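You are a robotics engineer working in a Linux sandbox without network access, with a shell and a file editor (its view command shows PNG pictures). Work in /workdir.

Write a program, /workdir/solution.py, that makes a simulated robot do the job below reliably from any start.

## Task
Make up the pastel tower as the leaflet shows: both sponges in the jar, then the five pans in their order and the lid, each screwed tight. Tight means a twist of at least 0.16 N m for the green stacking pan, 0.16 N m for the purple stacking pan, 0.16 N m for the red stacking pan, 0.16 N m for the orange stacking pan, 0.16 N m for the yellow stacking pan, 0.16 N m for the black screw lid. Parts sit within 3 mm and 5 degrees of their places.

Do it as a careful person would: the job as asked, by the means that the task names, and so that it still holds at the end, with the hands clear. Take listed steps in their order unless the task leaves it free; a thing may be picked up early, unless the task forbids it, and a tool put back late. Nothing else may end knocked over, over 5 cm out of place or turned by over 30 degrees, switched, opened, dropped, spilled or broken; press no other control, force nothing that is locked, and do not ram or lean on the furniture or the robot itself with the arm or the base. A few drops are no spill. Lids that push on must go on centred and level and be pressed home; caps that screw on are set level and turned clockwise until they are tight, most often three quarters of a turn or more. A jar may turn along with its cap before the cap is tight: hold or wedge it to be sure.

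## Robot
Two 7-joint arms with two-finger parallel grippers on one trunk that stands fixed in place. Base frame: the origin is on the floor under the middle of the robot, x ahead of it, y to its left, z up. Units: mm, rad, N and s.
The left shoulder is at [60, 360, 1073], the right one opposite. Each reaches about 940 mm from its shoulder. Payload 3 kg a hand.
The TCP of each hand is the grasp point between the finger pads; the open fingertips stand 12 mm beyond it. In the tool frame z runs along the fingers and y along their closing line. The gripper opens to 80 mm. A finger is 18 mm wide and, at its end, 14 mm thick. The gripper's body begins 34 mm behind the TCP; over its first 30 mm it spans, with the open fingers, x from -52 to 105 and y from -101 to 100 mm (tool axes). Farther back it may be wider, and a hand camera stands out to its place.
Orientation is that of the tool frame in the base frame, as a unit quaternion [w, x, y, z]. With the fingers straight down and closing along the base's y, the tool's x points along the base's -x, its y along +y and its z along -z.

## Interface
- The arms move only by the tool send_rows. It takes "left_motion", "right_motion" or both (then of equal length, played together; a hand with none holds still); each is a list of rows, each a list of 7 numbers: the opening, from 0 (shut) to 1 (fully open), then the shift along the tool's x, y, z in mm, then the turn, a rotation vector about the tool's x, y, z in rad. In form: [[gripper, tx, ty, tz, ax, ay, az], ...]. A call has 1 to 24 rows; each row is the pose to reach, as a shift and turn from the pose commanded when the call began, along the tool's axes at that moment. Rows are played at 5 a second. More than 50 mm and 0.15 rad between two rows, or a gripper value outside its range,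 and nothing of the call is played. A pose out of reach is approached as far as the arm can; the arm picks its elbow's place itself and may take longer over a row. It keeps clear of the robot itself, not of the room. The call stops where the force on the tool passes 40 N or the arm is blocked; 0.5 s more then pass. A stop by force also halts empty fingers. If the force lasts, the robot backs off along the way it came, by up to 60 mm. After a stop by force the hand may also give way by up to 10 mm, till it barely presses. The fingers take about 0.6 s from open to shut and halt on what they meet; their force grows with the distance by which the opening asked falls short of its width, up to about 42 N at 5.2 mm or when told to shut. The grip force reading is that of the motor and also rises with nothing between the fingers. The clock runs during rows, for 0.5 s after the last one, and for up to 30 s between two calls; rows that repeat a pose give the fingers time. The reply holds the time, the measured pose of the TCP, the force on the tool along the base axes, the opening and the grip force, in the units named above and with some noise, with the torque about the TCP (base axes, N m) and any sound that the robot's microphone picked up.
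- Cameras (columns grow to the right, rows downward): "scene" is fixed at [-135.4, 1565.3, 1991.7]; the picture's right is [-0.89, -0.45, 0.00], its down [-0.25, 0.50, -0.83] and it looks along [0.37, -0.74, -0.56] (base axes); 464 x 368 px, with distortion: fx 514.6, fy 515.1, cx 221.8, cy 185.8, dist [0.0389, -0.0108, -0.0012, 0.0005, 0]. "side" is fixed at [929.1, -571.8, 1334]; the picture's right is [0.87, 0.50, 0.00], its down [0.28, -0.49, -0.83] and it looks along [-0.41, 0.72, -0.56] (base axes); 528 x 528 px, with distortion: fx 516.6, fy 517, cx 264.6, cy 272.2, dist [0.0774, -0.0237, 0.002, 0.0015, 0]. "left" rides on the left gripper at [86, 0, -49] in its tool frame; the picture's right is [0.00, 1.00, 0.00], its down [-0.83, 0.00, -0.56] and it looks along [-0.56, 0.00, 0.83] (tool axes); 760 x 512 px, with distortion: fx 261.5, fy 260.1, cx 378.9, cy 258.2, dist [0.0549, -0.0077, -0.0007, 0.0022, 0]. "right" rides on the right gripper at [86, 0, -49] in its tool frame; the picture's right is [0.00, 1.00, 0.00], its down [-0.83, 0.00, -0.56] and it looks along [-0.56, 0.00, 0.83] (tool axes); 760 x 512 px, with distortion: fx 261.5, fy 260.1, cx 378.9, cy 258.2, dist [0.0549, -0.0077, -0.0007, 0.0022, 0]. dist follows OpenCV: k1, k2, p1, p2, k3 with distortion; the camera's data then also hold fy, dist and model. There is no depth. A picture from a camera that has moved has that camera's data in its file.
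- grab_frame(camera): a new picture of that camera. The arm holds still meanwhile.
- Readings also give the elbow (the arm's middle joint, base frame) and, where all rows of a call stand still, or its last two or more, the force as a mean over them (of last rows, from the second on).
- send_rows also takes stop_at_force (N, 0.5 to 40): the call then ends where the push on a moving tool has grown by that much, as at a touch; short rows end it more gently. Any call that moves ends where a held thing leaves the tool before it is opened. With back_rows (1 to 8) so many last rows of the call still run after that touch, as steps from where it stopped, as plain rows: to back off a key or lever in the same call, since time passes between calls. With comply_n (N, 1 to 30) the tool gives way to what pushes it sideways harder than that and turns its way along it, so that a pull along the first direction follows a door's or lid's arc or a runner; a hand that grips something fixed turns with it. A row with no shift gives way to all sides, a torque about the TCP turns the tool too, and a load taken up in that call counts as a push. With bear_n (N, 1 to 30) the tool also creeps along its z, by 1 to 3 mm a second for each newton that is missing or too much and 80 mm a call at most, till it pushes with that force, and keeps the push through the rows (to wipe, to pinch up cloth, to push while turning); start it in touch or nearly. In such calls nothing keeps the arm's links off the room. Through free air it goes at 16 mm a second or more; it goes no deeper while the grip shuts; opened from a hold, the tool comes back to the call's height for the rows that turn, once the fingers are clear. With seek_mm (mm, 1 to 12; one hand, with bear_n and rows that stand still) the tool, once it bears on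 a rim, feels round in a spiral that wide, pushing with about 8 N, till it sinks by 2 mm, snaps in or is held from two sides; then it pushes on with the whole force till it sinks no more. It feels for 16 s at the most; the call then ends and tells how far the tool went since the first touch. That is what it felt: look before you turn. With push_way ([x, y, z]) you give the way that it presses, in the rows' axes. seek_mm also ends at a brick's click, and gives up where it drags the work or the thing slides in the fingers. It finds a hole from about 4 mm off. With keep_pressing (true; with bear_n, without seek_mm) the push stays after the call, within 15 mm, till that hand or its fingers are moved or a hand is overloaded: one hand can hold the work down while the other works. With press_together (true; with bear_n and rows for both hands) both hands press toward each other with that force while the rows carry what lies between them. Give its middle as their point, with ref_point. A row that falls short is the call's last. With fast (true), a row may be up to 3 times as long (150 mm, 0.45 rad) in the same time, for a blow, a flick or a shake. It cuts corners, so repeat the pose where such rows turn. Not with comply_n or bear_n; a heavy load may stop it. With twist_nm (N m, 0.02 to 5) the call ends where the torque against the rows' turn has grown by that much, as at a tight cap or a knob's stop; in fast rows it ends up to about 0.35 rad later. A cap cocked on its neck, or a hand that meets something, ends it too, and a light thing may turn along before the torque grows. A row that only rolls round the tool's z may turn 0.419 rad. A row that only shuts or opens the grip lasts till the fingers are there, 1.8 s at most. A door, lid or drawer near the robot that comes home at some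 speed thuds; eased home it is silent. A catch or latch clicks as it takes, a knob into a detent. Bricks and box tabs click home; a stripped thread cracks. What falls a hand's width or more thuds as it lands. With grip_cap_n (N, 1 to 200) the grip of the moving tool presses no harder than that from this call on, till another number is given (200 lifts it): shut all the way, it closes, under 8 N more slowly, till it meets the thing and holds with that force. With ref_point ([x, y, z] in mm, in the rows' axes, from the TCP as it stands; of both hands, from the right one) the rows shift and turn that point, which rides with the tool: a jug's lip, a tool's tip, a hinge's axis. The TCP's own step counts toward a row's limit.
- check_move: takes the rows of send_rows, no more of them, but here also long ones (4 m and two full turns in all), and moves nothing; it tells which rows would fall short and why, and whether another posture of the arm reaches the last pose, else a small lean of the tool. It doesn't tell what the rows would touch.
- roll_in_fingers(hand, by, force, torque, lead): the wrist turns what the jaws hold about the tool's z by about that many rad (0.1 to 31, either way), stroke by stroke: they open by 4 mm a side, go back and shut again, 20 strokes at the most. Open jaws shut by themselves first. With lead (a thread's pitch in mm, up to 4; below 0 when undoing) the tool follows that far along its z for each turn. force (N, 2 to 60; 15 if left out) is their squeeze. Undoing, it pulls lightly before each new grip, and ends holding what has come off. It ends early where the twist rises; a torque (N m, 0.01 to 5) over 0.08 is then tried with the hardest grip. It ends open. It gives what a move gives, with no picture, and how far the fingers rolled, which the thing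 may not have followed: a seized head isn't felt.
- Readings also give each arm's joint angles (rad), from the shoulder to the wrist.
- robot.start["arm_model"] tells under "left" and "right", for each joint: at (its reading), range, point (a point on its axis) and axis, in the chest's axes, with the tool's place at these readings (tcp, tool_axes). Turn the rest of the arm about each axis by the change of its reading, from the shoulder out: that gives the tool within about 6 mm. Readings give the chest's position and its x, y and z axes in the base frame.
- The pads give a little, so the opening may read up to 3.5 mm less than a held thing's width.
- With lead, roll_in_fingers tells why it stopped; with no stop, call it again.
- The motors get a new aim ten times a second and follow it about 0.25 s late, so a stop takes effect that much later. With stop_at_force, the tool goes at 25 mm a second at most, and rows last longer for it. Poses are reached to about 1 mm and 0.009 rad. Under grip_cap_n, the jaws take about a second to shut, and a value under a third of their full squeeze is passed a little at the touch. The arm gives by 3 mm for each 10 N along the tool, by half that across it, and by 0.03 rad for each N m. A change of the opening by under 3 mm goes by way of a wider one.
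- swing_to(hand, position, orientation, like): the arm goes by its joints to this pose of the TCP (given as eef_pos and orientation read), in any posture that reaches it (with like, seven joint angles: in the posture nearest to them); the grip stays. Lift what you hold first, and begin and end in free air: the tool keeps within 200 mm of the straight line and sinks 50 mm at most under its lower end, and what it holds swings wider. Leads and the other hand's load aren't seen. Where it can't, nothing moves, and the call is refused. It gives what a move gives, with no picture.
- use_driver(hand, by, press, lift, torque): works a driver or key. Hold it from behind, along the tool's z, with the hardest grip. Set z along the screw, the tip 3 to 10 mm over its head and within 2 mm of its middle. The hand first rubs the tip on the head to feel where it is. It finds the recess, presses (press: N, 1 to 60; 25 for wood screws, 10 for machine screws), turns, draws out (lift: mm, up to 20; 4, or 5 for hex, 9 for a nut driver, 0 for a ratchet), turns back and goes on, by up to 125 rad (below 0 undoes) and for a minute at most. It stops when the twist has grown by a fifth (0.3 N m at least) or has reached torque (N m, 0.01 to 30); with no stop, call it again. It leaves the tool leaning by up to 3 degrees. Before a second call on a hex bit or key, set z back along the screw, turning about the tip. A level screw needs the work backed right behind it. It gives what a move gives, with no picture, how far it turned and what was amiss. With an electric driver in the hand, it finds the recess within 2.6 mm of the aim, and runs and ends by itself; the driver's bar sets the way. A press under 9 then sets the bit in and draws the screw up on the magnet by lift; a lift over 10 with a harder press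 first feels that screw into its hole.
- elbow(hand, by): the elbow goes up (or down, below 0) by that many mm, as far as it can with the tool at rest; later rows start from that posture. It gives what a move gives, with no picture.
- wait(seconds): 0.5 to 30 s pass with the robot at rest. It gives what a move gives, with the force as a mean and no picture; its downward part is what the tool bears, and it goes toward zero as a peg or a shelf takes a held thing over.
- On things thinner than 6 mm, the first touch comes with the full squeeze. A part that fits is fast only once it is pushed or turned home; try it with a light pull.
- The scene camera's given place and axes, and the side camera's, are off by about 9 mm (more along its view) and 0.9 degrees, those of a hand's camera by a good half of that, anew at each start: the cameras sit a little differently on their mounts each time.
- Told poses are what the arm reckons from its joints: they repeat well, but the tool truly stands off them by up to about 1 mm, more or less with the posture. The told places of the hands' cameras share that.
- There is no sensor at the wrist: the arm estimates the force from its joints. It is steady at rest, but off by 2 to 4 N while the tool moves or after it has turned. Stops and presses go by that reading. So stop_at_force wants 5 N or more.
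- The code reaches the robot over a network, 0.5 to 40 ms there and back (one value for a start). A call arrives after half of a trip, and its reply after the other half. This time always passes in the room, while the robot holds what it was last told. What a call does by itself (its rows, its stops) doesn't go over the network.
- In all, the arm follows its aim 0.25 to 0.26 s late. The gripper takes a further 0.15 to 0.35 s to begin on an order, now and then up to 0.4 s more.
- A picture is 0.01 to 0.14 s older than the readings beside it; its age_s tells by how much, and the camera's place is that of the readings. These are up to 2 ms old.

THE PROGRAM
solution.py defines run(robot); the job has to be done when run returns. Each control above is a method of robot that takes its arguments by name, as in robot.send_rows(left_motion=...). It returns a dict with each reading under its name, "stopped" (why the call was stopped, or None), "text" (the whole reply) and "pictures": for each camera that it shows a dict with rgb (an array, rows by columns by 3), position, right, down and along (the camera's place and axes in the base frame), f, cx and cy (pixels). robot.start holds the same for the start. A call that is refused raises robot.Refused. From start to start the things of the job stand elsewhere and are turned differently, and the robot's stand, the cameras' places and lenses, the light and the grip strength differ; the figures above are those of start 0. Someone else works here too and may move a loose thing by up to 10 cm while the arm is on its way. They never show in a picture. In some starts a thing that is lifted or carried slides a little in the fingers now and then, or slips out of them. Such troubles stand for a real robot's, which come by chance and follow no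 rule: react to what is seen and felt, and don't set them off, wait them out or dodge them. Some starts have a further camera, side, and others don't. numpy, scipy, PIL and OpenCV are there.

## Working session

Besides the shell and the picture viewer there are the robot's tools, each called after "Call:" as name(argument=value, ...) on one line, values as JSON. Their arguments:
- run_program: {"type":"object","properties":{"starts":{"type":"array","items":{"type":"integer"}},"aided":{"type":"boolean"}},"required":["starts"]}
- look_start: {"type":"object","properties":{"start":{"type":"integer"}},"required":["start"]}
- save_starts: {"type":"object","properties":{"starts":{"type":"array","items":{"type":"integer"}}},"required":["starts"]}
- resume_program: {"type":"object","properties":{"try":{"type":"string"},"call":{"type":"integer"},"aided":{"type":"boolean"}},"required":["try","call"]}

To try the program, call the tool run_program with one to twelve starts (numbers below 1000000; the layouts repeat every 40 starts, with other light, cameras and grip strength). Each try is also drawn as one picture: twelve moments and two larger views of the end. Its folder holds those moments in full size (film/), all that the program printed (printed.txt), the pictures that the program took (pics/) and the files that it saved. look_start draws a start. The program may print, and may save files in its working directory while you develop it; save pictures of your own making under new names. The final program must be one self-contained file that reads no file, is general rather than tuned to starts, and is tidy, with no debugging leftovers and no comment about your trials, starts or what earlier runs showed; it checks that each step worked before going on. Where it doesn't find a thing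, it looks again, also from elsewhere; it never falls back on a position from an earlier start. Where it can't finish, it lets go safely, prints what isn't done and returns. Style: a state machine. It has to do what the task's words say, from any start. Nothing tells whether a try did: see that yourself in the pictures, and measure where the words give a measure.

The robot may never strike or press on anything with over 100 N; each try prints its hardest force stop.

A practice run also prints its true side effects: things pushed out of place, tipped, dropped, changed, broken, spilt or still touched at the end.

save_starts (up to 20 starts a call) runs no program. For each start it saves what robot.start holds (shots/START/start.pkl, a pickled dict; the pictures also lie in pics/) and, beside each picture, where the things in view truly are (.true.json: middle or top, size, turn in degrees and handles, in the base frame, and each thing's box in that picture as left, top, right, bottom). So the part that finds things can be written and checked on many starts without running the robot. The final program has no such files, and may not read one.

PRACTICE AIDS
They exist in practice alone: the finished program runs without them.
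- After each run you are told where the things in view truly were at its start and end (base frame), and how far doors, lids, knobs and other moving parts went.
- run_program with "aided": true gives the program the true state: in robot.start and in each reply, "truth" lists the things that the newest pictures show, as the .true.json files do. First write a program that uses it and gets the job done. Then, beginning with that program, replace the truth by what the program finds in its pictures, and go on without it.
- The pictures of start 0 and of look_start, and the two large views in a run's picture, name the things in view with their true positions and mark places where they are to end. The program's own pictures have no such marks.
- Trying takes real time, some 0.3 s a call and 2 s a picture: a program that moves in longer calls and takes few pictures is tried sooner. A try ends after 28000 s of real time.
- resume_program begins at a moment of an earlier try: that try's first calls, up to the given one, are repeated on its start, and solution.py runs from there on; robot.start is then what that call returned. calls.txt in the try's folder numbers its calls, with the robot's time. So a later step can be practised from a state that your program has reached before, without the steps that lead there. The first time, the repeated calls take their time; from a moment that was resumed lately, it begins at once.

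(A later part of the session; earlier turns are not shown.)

```bash
cd /workdir && ls && wc -l src/*.py && cat build.sh && cat src/a_head.py src/b_vision.py
```

```text
__pycache__
build.sh
dev
pics
runs
shots
solution.py
src
src_v1
start0
tools_list.py
v
   98 src/a_head.py
  213 src/b_vision.py
  176 src/c_arm.py
   90 src/d_room.py
  564 src/e_job.py
 1141 total
#!/bin/bash
# ./build.sh final | dev [extra.py]
cd /workdir
cat src/a_head.py src/b_vision.py src/c_arm.py src/d_room.py src/e_job.py > /tmp/final.py
if [ "$1" = final ]; then cp /tmp/final.py solution.py; else
{ cat /tmp/final.py; echo "_SAVE=${SAVE:-False}"; echo "_STATES='survey calibrate choose pick put_down bring drop_sponge count_sponges seat screw tighten recover search turn_over inspect finish'.split()"; echo "def _pre(job): pass"; cat dev/harness.py; [ -n "$2" ] && cat $2; } > solution.py; fi
python -m py_compile solution.py && wc -l solution.py
"""Makes up the pastel tower: two sponges in the jar, five pans and the lid screwed on tight.

Lengths are in mm, angles in rad, forces in N; places are in the robot's base frame.
"""
from dataclasses import dataclass
from functools import cached_property

import cv2
import numpy as np
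from scipy import ndimage
from scipy.optimize import least_squares
from scipy.spatial.transform import Rotation

TABLE_Z = 740.0
AREA = np.array([[300.0, -560.0], [1080.0, 620.0]])  # the part of the room that is mapped
DOWN = np.diag([-1.0, 1.0, -1.0])                    # the tool's axes with the fingers straight down
TIP = 12.0                                           # from the TCP to the fingertips
FULL_OPENING = 80.0

JAR_FLOOR = 4.0
NECK = 5.7          # how deep a part covers the one under it
THREAD_PITCH = 2.4  # the thread runs for one turn
SEAT_PRESS = 10.0
DRIVE_PRESS = 32.0  # with this press the table holds the jar against about 0.25 N m


class Setback(Exception):
    """A step did not work out; the job goes on from a fresh look."""


@dataclass(frozen=True)
class Circle:
    """A round edge on a part's top; sign is 1 where the picture is stronger inside it than outside.

    Where the edge is the outline of a wall, it lies lower by drop on the camera's side.
    """
    radius: float
    sign: int = 1
    drop: float = 0.0


@dataclass(frozen=True)
class Kind:
    """A round part: its size, its tint against the table's, its edges and their least contrast."""
    name: str
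    radius: float
    height: float
    tint: tuple
    circles: tuple
    contrast: float


def pan(colour, tint):
    return Kind(f"{colour} pan", 28.0, 19.7, tint, (Circle(22.9),), 0.12)


JAR = Kind("jar", 28.0, 34.0, None, (Circle(21.2, -1), Circle(25.2)), 0.05)
SPONGE = Kind("sponge", 19.25, 14.0, (0.14, 0.21), (Circle(18.9, 1, 14.0),), 0.2)
LID = Kind("lid", 28.0, 13.0, None, (Circle(27.4, -1, 13.0),), 0.12)
PANS = (pan("green", (-0.46, 0.66)), pan("purple", (0.30, -0.63)), pan("red", (1.23, -0.13)),
        pan("orange", (0.47, 0.58)), pan("yellow", (0.15, 1.25)))
KINDS = (JAR, SPONGE, *PANS, LID)


def turn(vector):
    return Rotation.from_rotvec(vector).as_matrix()


def attitude(yaw, tilt=0.0):
    """The tool's axes; a tilt above zero swings the fingertips towards the camera's side."""
    return turn([0, 0, yaw]) @ turn([0, tilt, 0]) @ DOWN


def at(xy, z):
    return np.array([xy[0], xy[1], z], float)


def gap(a, b):
    """Level distance between places."""
    return np.linalg.norm(np.asarray(a)[..., :2] - np.asarray(b)[..., :2], axis=-1)


def grid(low, high, step):
    """Level places from low to high, as an array of x by y by 2."""
    return np.stack(np.meshgrid(*[np.arange(a, b + step / 2, step) for a, b in zip(low, high)],
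                                indexing="ij"), -1)


def ring(count):
    """Level unit vectors, evenly spread."""
    angles = np.linspace(0, 2 * np.pi, count, endpoint=False)
    return np.column_stack([np.cos(angles), np.sin(angles)])


def lifted(xy, z):
    return np.concatenate([xy, np.full(xy.shape[:-1] + (1,), float(z))], -1)


# ---------------------------------------------------------------- seeing

class Camera:
    """What is learnt about a hand's camera: its mount's error and the table's colour in it."""

    def __init__(self):
        self.mount = np.zeros(6)
        self.table_colour = None
        self.tracks = []
        self.exact = False

    def calibrate(self, groups):
        """Sets the mount so that the sightings of each group, all of one resting part, agree."""
        for group in (group for group in groups if len(group) > 1):
            self.tracks.append((np.array([s.view.told_eye for s in group]),
                                np.array([s.view.told_axes for s in group]),
                                np.array([(s.top - s.view.eye) @ s.view.axes for s in group]),
                                group[0].top[2]))

        def misfit(mount):
            errors = [mount / [5.0, 5.0, 10.0, 0.012, 0.012, 0.012]]
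            for eyes, axes, sights, z in self.tracks:
                eyes = eyes + axes @ mount[:3]
                rays = np.einsum("nij,nj->ni", axes, sights @ turn(mount[3:]).T)
                places = (eyes + rays * ((z - eyes[:, 2]) / rays[:, 2])[:, None])[:, :2]
                doubt = 0.1 + (np.linalg.norm(sights, axis=1, keepdims=True) / 500) ** 2
                middle = np.sum(places / doubt ** 2, 0) / np.sum(1 / doubt ** 2)
                errors.append(((places - middle) / doubt).ravel())
            return np.concatenate(errors)

        self.mount = least_squares(misfit, self.mount, loss="soft_l1", x_scale=[1] * 3 + [0.003] * 3).x


@dataclass
class Sighting:
    """A part seen in a view: the middle of its top at the assumed height, by how much its radius
    seemed too large there, and the share of its edges that were found."""
    kind: Kind
    view: "View"
    top: np.ndarray
    swell: float
    support: float


class View:
    """A picture of a hand's camera, with the means to measure round parts in it."""

    def __init__(self, picture, camera, tcp, tool_axes, width):
        self.picture, self.camera = picture, camera
        self.told_eye = np.array(picture["position"], float)
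        self.told_axes = np.column_stack([picture[key] for key in ("right", "down", "along")])
        self.rgb = cv2.GaussianBlur(picture["rgb"].astype(np.float32), (0, 0), 0.7)
        self.clear = np.ones(self.rgb.shape[:2], np.float32)
        margin = 1.5 if camera.mount.any() else 8.0
        for side in (-1, 1):
            finger = [(x * (9 + margin), side * (width / 2 + y), z)
                      for x in (-1, 1) for y, z in ((-margin, 12 + margin), (15 + margin, 12 + margin),
                                                    (-margin, -14), (10, -34), (32 + margin, -34))]
            outline = self.project(tcp + np.array(finger) @ tool_axes.T)
            cv2.fillConvexPoly(self.clear, cv2.convexHull(outline.astype(np.int32)), 0)

    @property
    def eye(self):
        return self.told_eye + self.told_axes @ self.camera.mount[:3]

    @property
    def axes(self):
        return self.told_axes @ turn(self.camera.mount[3:])

    def project(self, points):
        local = (points - self.eye) @ self.axes
        x, y = np.moveaxis(local[..., :2] / np.maximum(local[..., 2:], 1e-3), -1, 0)
        k1, k2, p1, p2, k3 = self.picture["dist"]
        r2 = np.minimum(x * x + y * y, 4.5)
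        scale = 1 + r2 * (k1 + r2 * (k2 + r2 * k3))
        u = self.picture["f"] * (x * scale + 2 * p1 * x * y + p2 * (r2 + 2 * x * x))
        v = self.picture["fy"] * (y * scale + 2 * p2 * x * y + p1 * (r2 + 2 * y * y))
        pixels = np.stack([u + self.picture["cx"], v + self.picture["cy"]], -1)
        return np.where(local[..., 2:] > 1, np.clip(pixels, -2000, 2000), -2000).astype(np.float32)

    def sample(self, image, points):
        """The image's values at a two-dimensional array of points, and which of them are in sight."""
        pixels = self.project(points)
        return (cv2.remap(image, pixels, None, cv2.INTER_LINEAR),
                cv2.remap(self.clear, pixels, None, cv2.INTER_LINEAR) > 0.99)

    @cached_property
    def shades(self):
        """Each pixel's lightness, tint and nearest kind; lightness and tint are zero for the table."""
        level = np.log((self.rgb + 4) / (self.camera.table_colour + 4)).astype(np.float32)
        tint = -np.diff(level, axis=-1)
        return level.mean(-1), tint, nearest_tint(tint)

    def channel(self, kind):
        """The image in which this kind's edges stand out."""
        lightness, tint, _ = self.shades
        if kind.tint is None:
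            return lightness
        if kind is SPONGE:
            return tint @ np.float32(kind.tint) / np.float32(np.dot(kind.tint, kind.tint))
        colour = np.exp(-np.cumsum([0, *kind.tint]))
        colour = (colour - colour.mean()) / colour.max()
        return self.rgb @ np.float32(colour / (colour @ colour) / self.camera.table_colour)

    def edge_points(self, kind, top, swells):
        """Points on a part's circles, their outward normals and their edges' signs."""
        normals, edges = lifted(ring(64), 0), []
        for circle, swell in zip(kind.circles, swells):
            edge = top + (circle.radius + swell) * normals
            edge[np.sum(normals * (self.eye - edge), axis=1) > 0, 2] -= circle.drop
            edges.append(edge)
        signs = np.repeat([circle.sign for circle in kind.circles], len(normals))
        return np.concatenate(edges), np.tile(normals, (len(edges), 1)), signs

    def measure(self, kind, guess, leeway=5.0):
        """Fits the kind's circles to the picture's edges near the guessed middle of its top."""
        image = self.channel(kind)
        pixel = np.linalg.norm(guess - self.eye) / self.picture["f"]
        span = max(0.9, 1.3 * pixel)
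        swells = np.zeros(len(kind.circles))
        points, normals, signs = self.edge_points(kind, guess, swells)
        shifts = lifted(grid([-leeway] * 2, [leeway] * 2, 1.0).reshape(-1, 1, 2), 0)
        inner, inner_seen = self.sample(image, points + shifts - span * normals)
        outer, outer_seen = self.sample(image, points + shifts + span * normals)
        steps = np.clip((inner - outer) * signs, -kind.contrast, 4 * kind.contrast)
        top = guess + shifts[np.argmax((steps * inner_seen * outer_seen).sum(1)), 0]
        design = np.column_stack([normals[:, :2], np.repeat(np.eye(len(swells)), 64, axis=0)])
        for window, give in ((10, 1.0), (7, 0.6), (5, 0.4), (5, 0.4)):
            points = self.edge_points(kind, top, swells)[0]
            offsets = np.arange(-window - 4, window + 5) * span / 4
            profile, seen = self.sample(image, points[:, None] + offsets[:, None] * normals[:, None])
            steps = (profile[:, :-8] - profile[:, 8:]) * signs[:, None]
            peak = steps.max(1)
            weights = np.maximum(steps - 0.8 * peak[:, None], 0) + 1e-9
            found = weights @ offsets[4:-4] / weights.sum(1)
            usable = seen.all(1) & (peak > kind.contrast)
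            change, tolerance = np.zeros(design.shape[1]), max(give, 0.6 * pixel)
            for _ in range(5):
                weight = usable / (1 + ((found - design @ change) / tolerance) ** 2) ** 2
                change = np.linalg.solve(design.T * weight @ design + 0.05 * np.eye(len(change)),
                                         design.T * weight @ found)
            top, swells = top + at(change, 0), swells + change[2:]
        agreeing = usable & (np.abs(found - design @ change) < 1.5 * tolerance)
        support = agreeing.sum() / max(seen.all(1).sum(), 0.7 * len(points))
        plausible = np.abs(swells).max() < 2.5 and self.looks_like(kind, top)
        return Sighting(kind, self, top, swells.mean(), support if plausible else 0.0)

    def ring_shade(self, top, radii):
        """The lightness of a level ring and the kind whose tint it has; None for grey."""
        points = top + lifted(np.multiply.outer(radii, ring(32)), 0)
        (lightness, _), (tint, seen) = (self.sample(image, points) for image in self.shades[:2])
        if not seen.any():
            return 0.0, None
        return np.median(lightness[seen]), TINTED[nearest_tint(np.median(tint[seen], 0))]

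    def looks_like(self, kind, top):
        """Whether the top at this place has the kind's colours."""
        lightness, tinted = self.ring_shade(top, (6, 12, 15))
        if kind is JAR:
            rim, rim_tinted = self.ring_shade(top, (22.5, 23.5))
            return tinted in (None, SPONGE) and rim_tinted is None and rim > -0.4 and lightness > -1.1
        if kind is LID:
            lightness, tinted = self.ring_shade(top, (18, 21, 24))
            return tinted is None and lightness < -0.25
        return tinted is kind

    def search(self, kind, low, high, z):
        """All sightings of a kind with its top near the height z, within a level box, best first."""
        step = 2.0
        points = lifted(grid(np.subtract(low, 40), np.add(high, 40), step), z)
        lightness, _, nearest = self.shades
        if kind.tint is None:
            image = lightness if kind is JAR else -lightness
        else:
            image = (nearest == TINTED.index(kind)).astype(np.float32)
        plan, seen = self.sample(image, points)
        around = grid([-40] * 2, [40] * 2, step)
        radii = gap(around, [0, 0])
        quarters = [around @ way >= 0.7 * radii for way in ([1, 0], [0, 1], [-1, 0], [0, -1])]

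        def ring_mean(inner, outer, part=True):
            band = ((radii >= inner) & (radii <= outer) & part).astype(np.float32)
            weight = cv2.filter2D(seen.astype(np.float32), -1, band)
            return cv2.filter2D(plan * seen, -1, band) / np.maximum(weight, 0.3 * band.sum())

        if kind is JAR:
            score = np.min([ring_mean(21.5, 25, q) - ring_mean(14, 19, q) for q in quarters], 0)
        else:
            beyond = [ring_mean(kind.radius + 5, kind.radius + 11, q) for q in quarters]
            score = ring_mean(kind.radius - 16, kind.radius - 4) - np.sort(beyond, 0)[-2:].mean(0)
        score[~seen] = 0
        sightings = []
        for _ in range(12 if kind.tint is None else 5):
            peak = np.unravel_index(np.argmax(score), score.shape)
            if score[peak] < (0.03 if kind is JAR else 0.1):
                break
            score[gap(points, points[peak]) < 30] = 0
            sighting = self.measure(kind, points[peak], 6.0)
            place = sighting.top[:2]
            if sighting.support > 0.65 and np.all((place > low) & (place < high)):
                sightings.append(sighting)
        return sorted(sightings, key=lambda sighting: -sighting.support)


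TINTED = (None, SPONGE, *PANS)


def nearest_tint(tint):
    """Index in TINTED of the kind whose tint is nearest; 0 is grey."""
    tints = np.array([(0, 0)] + [kind.tint for kind in TINTED[1:]], np.float32)
    return np.argmin(np.sum((tint[..., None, :] - tints) ** 2, -1), -1)
```

```bash
cd /workdir && cat src/c_arm.py src/d_room.py
```

```text
# ---------------------------------------------------------------- moving

class Arm:
    """One arm, led by poses of position, yaw and tilt; the yaw counts on past half a turn."""

    def __init__(self, robot, name):
        self.robot, self.name = robot, name
        self.side = 1 if name == "left" else -1
        self.shoulder = np.array([60.0, 360.0 * self.side, 1073.0])
        self.reading = robot.start
        self.camera = Camera()
        self.opening = FULL_OPENING
        self.tilt = 0.0

    def read(self, key):
        return np.array(self.reading[f"{self.name}_{key}"], float)

    @property
    def position(self):
        return self.read("eef_pos")

    @property
    def axes(self):
        return Rotation.from_quat(np.roll(self.read("orientation"), -1)).as_matrix()

    @property
    def width(self):
        return float(self.read("gripper_width"))

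    @property
    def yaw(self):
        closing_line = self.axes[:, 1]
        yaw = np.arctan2(-closing_line[0], closing_line[1])
        rough = self.bearing(self.position) + self.side * self.read("joint angles")[6]
        return yaw + 2 * np.pi * np.round((rough - yaw) / (2 * np.pi))

    @property
    def push(self):
        """The upward force on the tool, as a mean where the last call gave one."""
        return self.read("mean force" if f"{self.name}_mean force" in self.reading else "ft_force")[2]

    def bearing(self, place):
        return np.arctan2(place[1] - self.shoulder[1], place[0] - self.shoulder[0])

    def yaw_range(self, place):
        """The least and greatest yaw that the last joint allows over a place."""
        return np.sort(self.bearing(place) + self.side * np.array([-3.4, 1.85]))

    def forearm(self, position, yaw, tilt):
        """Points along the middle of the forearm, from the wrist back, with the arm stretched out."""
        fingers = attitude(yaw, tilt)[:, 2]
        flange = position - 207.0 * fingers
        back = self.shoulder - flange - ((self.shoulder - flange) @ fingers) * fingers
        wrist = flange + 88.0 * back / np.linalg.norm(back)
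        return np.linspace(wrist, wrist + 0.4 * (self.shoulder - wrist), 8)

    def spare_reach(self, position, yaw=0.0, tilt=0.0):
        """How far the arm is from being stretched out at a pose."""
        fingers = attitude(yaw, tilt)[:, 2]
        to_shoulder = self.shoulder - (position - 207.0 * fingers)
        along = to_shoulder @ fingers
        across = np.sqrt(np.sum(to_shoulder ** 2, -1) - along ** 2)
        return 719.0 - np.hypot(along, across - 88.0)

    def call(self, control, **arguments):
        """Calls a control that moves the arm. Gives why it was stopped, if so."""
        try:
            self.reading = control(**arguments)
        except self.robot.Refused as refusal:
            raise Setback(f"a move was refused: {refusal}") from refusal
        if "out of reach" in self.reading["text"] and not self.reading["stopped"]:
            raise Setback(f"the {self.name} hand fell short of its pose")
        return self.reading["stopped"]

    def send(self, rows, **options):
        """Plays rows of shift and turn with the present opening."""
        motion = [[self.opening / FULL_OPENING, *map(float, row)] for row in rows]
        return self.call(self.robot.send_rows, **{f"{self.name}_motion": motion}, **options)

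    def play(self, rows, **options):
        """Plays rows that must run to their end."""
        stopped = self.send(rows, **options)
        if stopped:
            raise Setback(stopped)

    def follow(self, poses, step=45.0, hold=0):
        """Goes through free air by way of poses; a repeated pose keeps a corner from being cut."""
        start, start_axes = self.position, self.axes
        lean = Rotation.from_matrix(turn([0, 0, -self.yaw]) @ start_axes @ DOWN).as_rotvec()
        path = [np.array([*start, self.yaw, *lean])]
        for position, yaw, tilt in poses:
            change = np.array([*position, yaw, 0, tilt, 0]) - path[-1]
            count = max(np.linalg.norm(change[:3]) / step, np.linalg.norm(change[3:]) / 0.135, 1)
            path.extend(np.linspace(path[-1], path[-1] + change, int(np.ceil(count)) + 1)[1:])
        path = [(p[:3], turn([0, 0, p[3]]) @ turn(p[4:]) @ DOWN) for p in path[1:] + path[-1:] * hold]
        self.tilt = poses[-1][2]
        for first in range(0, len(path), 22):
            piece = path[first:first + 22]
            self.play([[*start_axes.T @ (position - start),
                        *Rotation.from_matrix(start_axes.T @ axes).as_rotvec()]
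                       for position, axes in piece])
            start, start_axes = piece[-1]

    def swing(self, position, yaw=0.0, tilt=0.0):
        """Goes by the joints to a pose in free air, and arrives with the elbow up and the wrist unwound."""
        bearing = self.bearing(position)
        posture = [-self.side * bearing, 0.4, 0.0, 1.8, 0.0, 0.9, self.side * (yaw - bearing)]
        orientation = np.roll(Rotation.from_matrix(attitude(yaw, tilt)).as_quat(), 1)
        stopped = self.call(self.robot.swing_to, hand=self.name, position=position.tolist(),
                            orientation=orientation.tolist(), like=np.array(posture).tolist())
        self.tilt = tilt
        if stopped:
            raise Setback(stopped)

    def move(self, position, yaw=None, tilt=None, step=45.0, hold=0):
        self.follow([(position, self.yaw if yaw is None else yaw, self.tilt if tilt is None else tilt)],
                    step, hold)

    def settle(self, position, yaw=None):
        """Comes to rest exactly at a position nearby."""
        yaw = self.yaw if yaw is None else yaw
        for _ in range(3):
            self.move(position, yaw, step=20.0, hold=2)
            if gap(self.position, position) < 0.3 and abs(self.position[2] - position[2]) < 1.0:
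                break

    def rise(self, height):
        self.move(self.position + [0, 0, height], step=25.0)

    def feel_down(self, z, force=6.0, step=1.5, hold=0):
        """Sinks towards a height. Tells whether the tool met something on the way."""
        way = self.axes.T @ [0, 0, z - self.position[2]]
        count = int(np.clip(np.ceil(np.linalg.norm(way) / step), 1, 20))
        shares = [*np.arange(1, count + 1) / count, *[1.0] * hold]
        return bool(self.send([[*way * share, 0, 0, 0] for share in shares], stop_at_force=force))

    def sink(self, depth, shares):
        """Rows that bear down, and draw the tool in by as much as the load bends the arm out."""
        inward = (self.shoulder - self.position)[:2] / gap(self.shoulder, self.position)
        way = self.axes.T @ (depth * at(0.2 * inward, -1))
        self.play([[*way * share, 0, 0, 0] for share in shares])

    def press(self, force, unloaded):
        """Bears down with a force."""
        for _ in range(5):
            missing = force - (self.push - unloaded)
            if abs(missing) < 1.5:
                break
            self.sink(np.clip(0.4 * missing, -4.0, 9.0), (0.4, 0.8, 1, 1, 1, 1, 1))

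    def twist(self, angle, pitch=0.0):
        """Turns clockwise about the fingers' axis and sinks by the pitch for each turn."""
        for part in np.full(int(np.ceil(angle / 2.8)), angle / np.ceil(angle / 2.8)):
            angles = np.linspace(0, part, int(np.ceil(part / 0.135)) + 1)[1:]
            self.play([[0, 0, pitch * a / (2 * np.pi), 0, 0, a] for a in angles])

    def grip(self, opening, force=200.0):
        self.opening = opening
        self.play([[0] * 6] * 2, grip_cap_n=force)

    def look(self):
        picture = self.robot.grab_frame(camera=self.name)["pictures"][self.name]
        return View(picture, self.camera, self.position, self.axes, self.width)


def hand_points(opening):
    """Points on the underside of the hand in its own axes: the fingers, and all the rest."""
    fingers = [(x, side * (opening / 2 + y), z) for x in (-9, 0, 9) for side in (-1, 1)
               for y, z in ((0, TIP), (14, TIP), (16, -8), (26, -34))]
    slabs = (([-30, -101], [30, 101], 20.2, -34), ([-52, -28], [-38, 28], 14, -34),
             ([49, -21], [105, 21], 14, -34), ([-52, -28], [-38, 28], 14, -90),
             ([91, -21], [105, 21], 14, -70), ([-55, -55], [55, 55], 55, -130))
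    body = [lifted(grid(low, high, step).reshape(-1, 2), z) for low, high, step, z in slabs]
    return np.array(fingers, float), np.concatenate(body)


# ---------------------------------------------------------------- the table and what is on it

@dataclass(eq=False)
class Part:
    """A thing of the job: a loose part, or the tower, whose kind is that of its top."""
    kind: Kind
    place: np.ndarray
    foot_z: float = TABLE_Z

    @property
    def top(self):
        return at(self.place, self.foot_z + self.kind.height)

    def distance(self, points, swell=0.0):
        """Signed distance of points from the upright cylinder that the part fills."""
        out, above = gap(points, self.place) - self.kind.radius - swell, points[..., 2] - self.top[2]
        return np.hypot(np.maximum(out, 0), np.maximum(above, 0)) + np.minimum(np.maximum(out, above), 0)


class Table:
    """Where the table is bare, and how far any point is from the other things that stand on it."""
    STEP = 4.0
    LEVELS = 76
    CLUTTER_HEIGHT = 66.0
    BOARD_SLOPE = 2.6

    def __init__(self, views, parts):
        places = grid(*AREA, self.STEP)
        shades = []
        for view in views:
            (lightness, _), (tint, seen) = (view.sample(image, lifted(places, TABLE_Z + 1))
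                                            for image in view.shades[:2])
            shades.append(np.ma.array(np.dstack([lightness, tint]), mask=np.dstack([~seen] * 3)))
        shade = np.ma.median(np.ma.stack(shades), axis=0).filled(1.0)
        lightness, colourful = shade[..., 0], np.linalg.norm(shade[..., 1:], axis=-1)
        near_part = np.min([gap(places, part.place) - part.kind.radius - 0.7 * part.kind.height
                            for part in parts], 0)
        edges = ndimage.gaussian_gradient_magnitude(lightness, 0.8) > 0.045
        plain = (lightness + 2 * colourful < 0.3) & (lightness > -0.55) & (colourful < 0.065) & ~edges
        regions, _ = ndimage.label(ndimage.binary_opening(plain | (near_part < 2), iterations=2))
        bare = regions == np.argmax(np.bincount(regions[near_part < 30])[1:]) + 1
        specks, count = ndimage.label(~bare)
        bare |= np.isin(specks, np.flatnonzero(np.bincount(specks.ravel(), minlength=count) < 45))
        self.margin = ndimage.distance_transform_edt(np.pad(bare, 1), self.STEP)[1:-1, 1:-1]

        front, right = (np.argmax(bare.sum(axis) > 15) + 4 for axis in (1, 0))
        things = ~bare
        things[:front], things[:, :right] = False, False
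        things = ndimage.binary_opening(things, iterations=2)
        pale = ndimage.binary_opening(things & (colourful < 0.08) & (lightness > 0.05), iterations=3)
        boards = np.zeros(pale.shape, np.uint8)
        for outline in cv2.findContours(np.uint8(pale), cv2.RETR_EXTERNAL, cv2.CHAIN_APPROX_SIMPLE)[0]:
            if cv2.contourArea(outline) > 400:
                cv2.fillConvexPoly(boards, cv2.convexHull(outline), 1)
        boards = np.maximum.accumulate(ndimage.binary_dilation(boards, iterations=6), axis=0) & things
        heights = np.where(boards, np.cumsum(boards, axis=0) * self.STEP * self.BOARD_SLOPE,
                           things * self.CLUTTER_HEIGHT)
        solid = np.arange(self.LEVELS) * self.STEP < heights[..., None]
        self.room = (ndimage.distance_transform_edt(~solid, self.STEP)
                     - ndimage.distance_transform_edt(solid, self.STEP)).astype(np.float32)

    def look_up(self, values, points):
        cells = (points - at(AREA[0], TABLE_Z)[:values.ndim]) / self.STEP
        return ndimage.map_coordinates(values, np.moveaxis(cells, -1, 0), order=1, mode="nearest")

    def bare_around(self, places):
        """The radius of bare table, parts aside, round each place."""
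        return self.look_up(self.margin, places)

    def distance(self, points):
        return self.look_up(self.room, points)


def gather(views, kind, z, low=AREA[0], high=AREA[1], spread=22.0):
    """Sightings of a kind in several views, grouped by place, the surest group first."""
    groups = []
    for sighting in (s for view in views for s in view.search(kind, low, high, z)):
        group = next((g for g in groups if gap(g[0].top, sighting.top) < spread), None)
        if group is None:
            groups.append([sighting])
        elif group[-1].view is not sighting.view:
            group.append(sighting)
    return sorted(groups, key=lambda group: -sum(s.support ** 4 for s in group))


def middle_of(group):
    weights = [np.linalg.norm(s.top - s.view.eye) ** -4.0 for s in group]
    return np.average([s.top[:2] for s in group], 0, weights)
```

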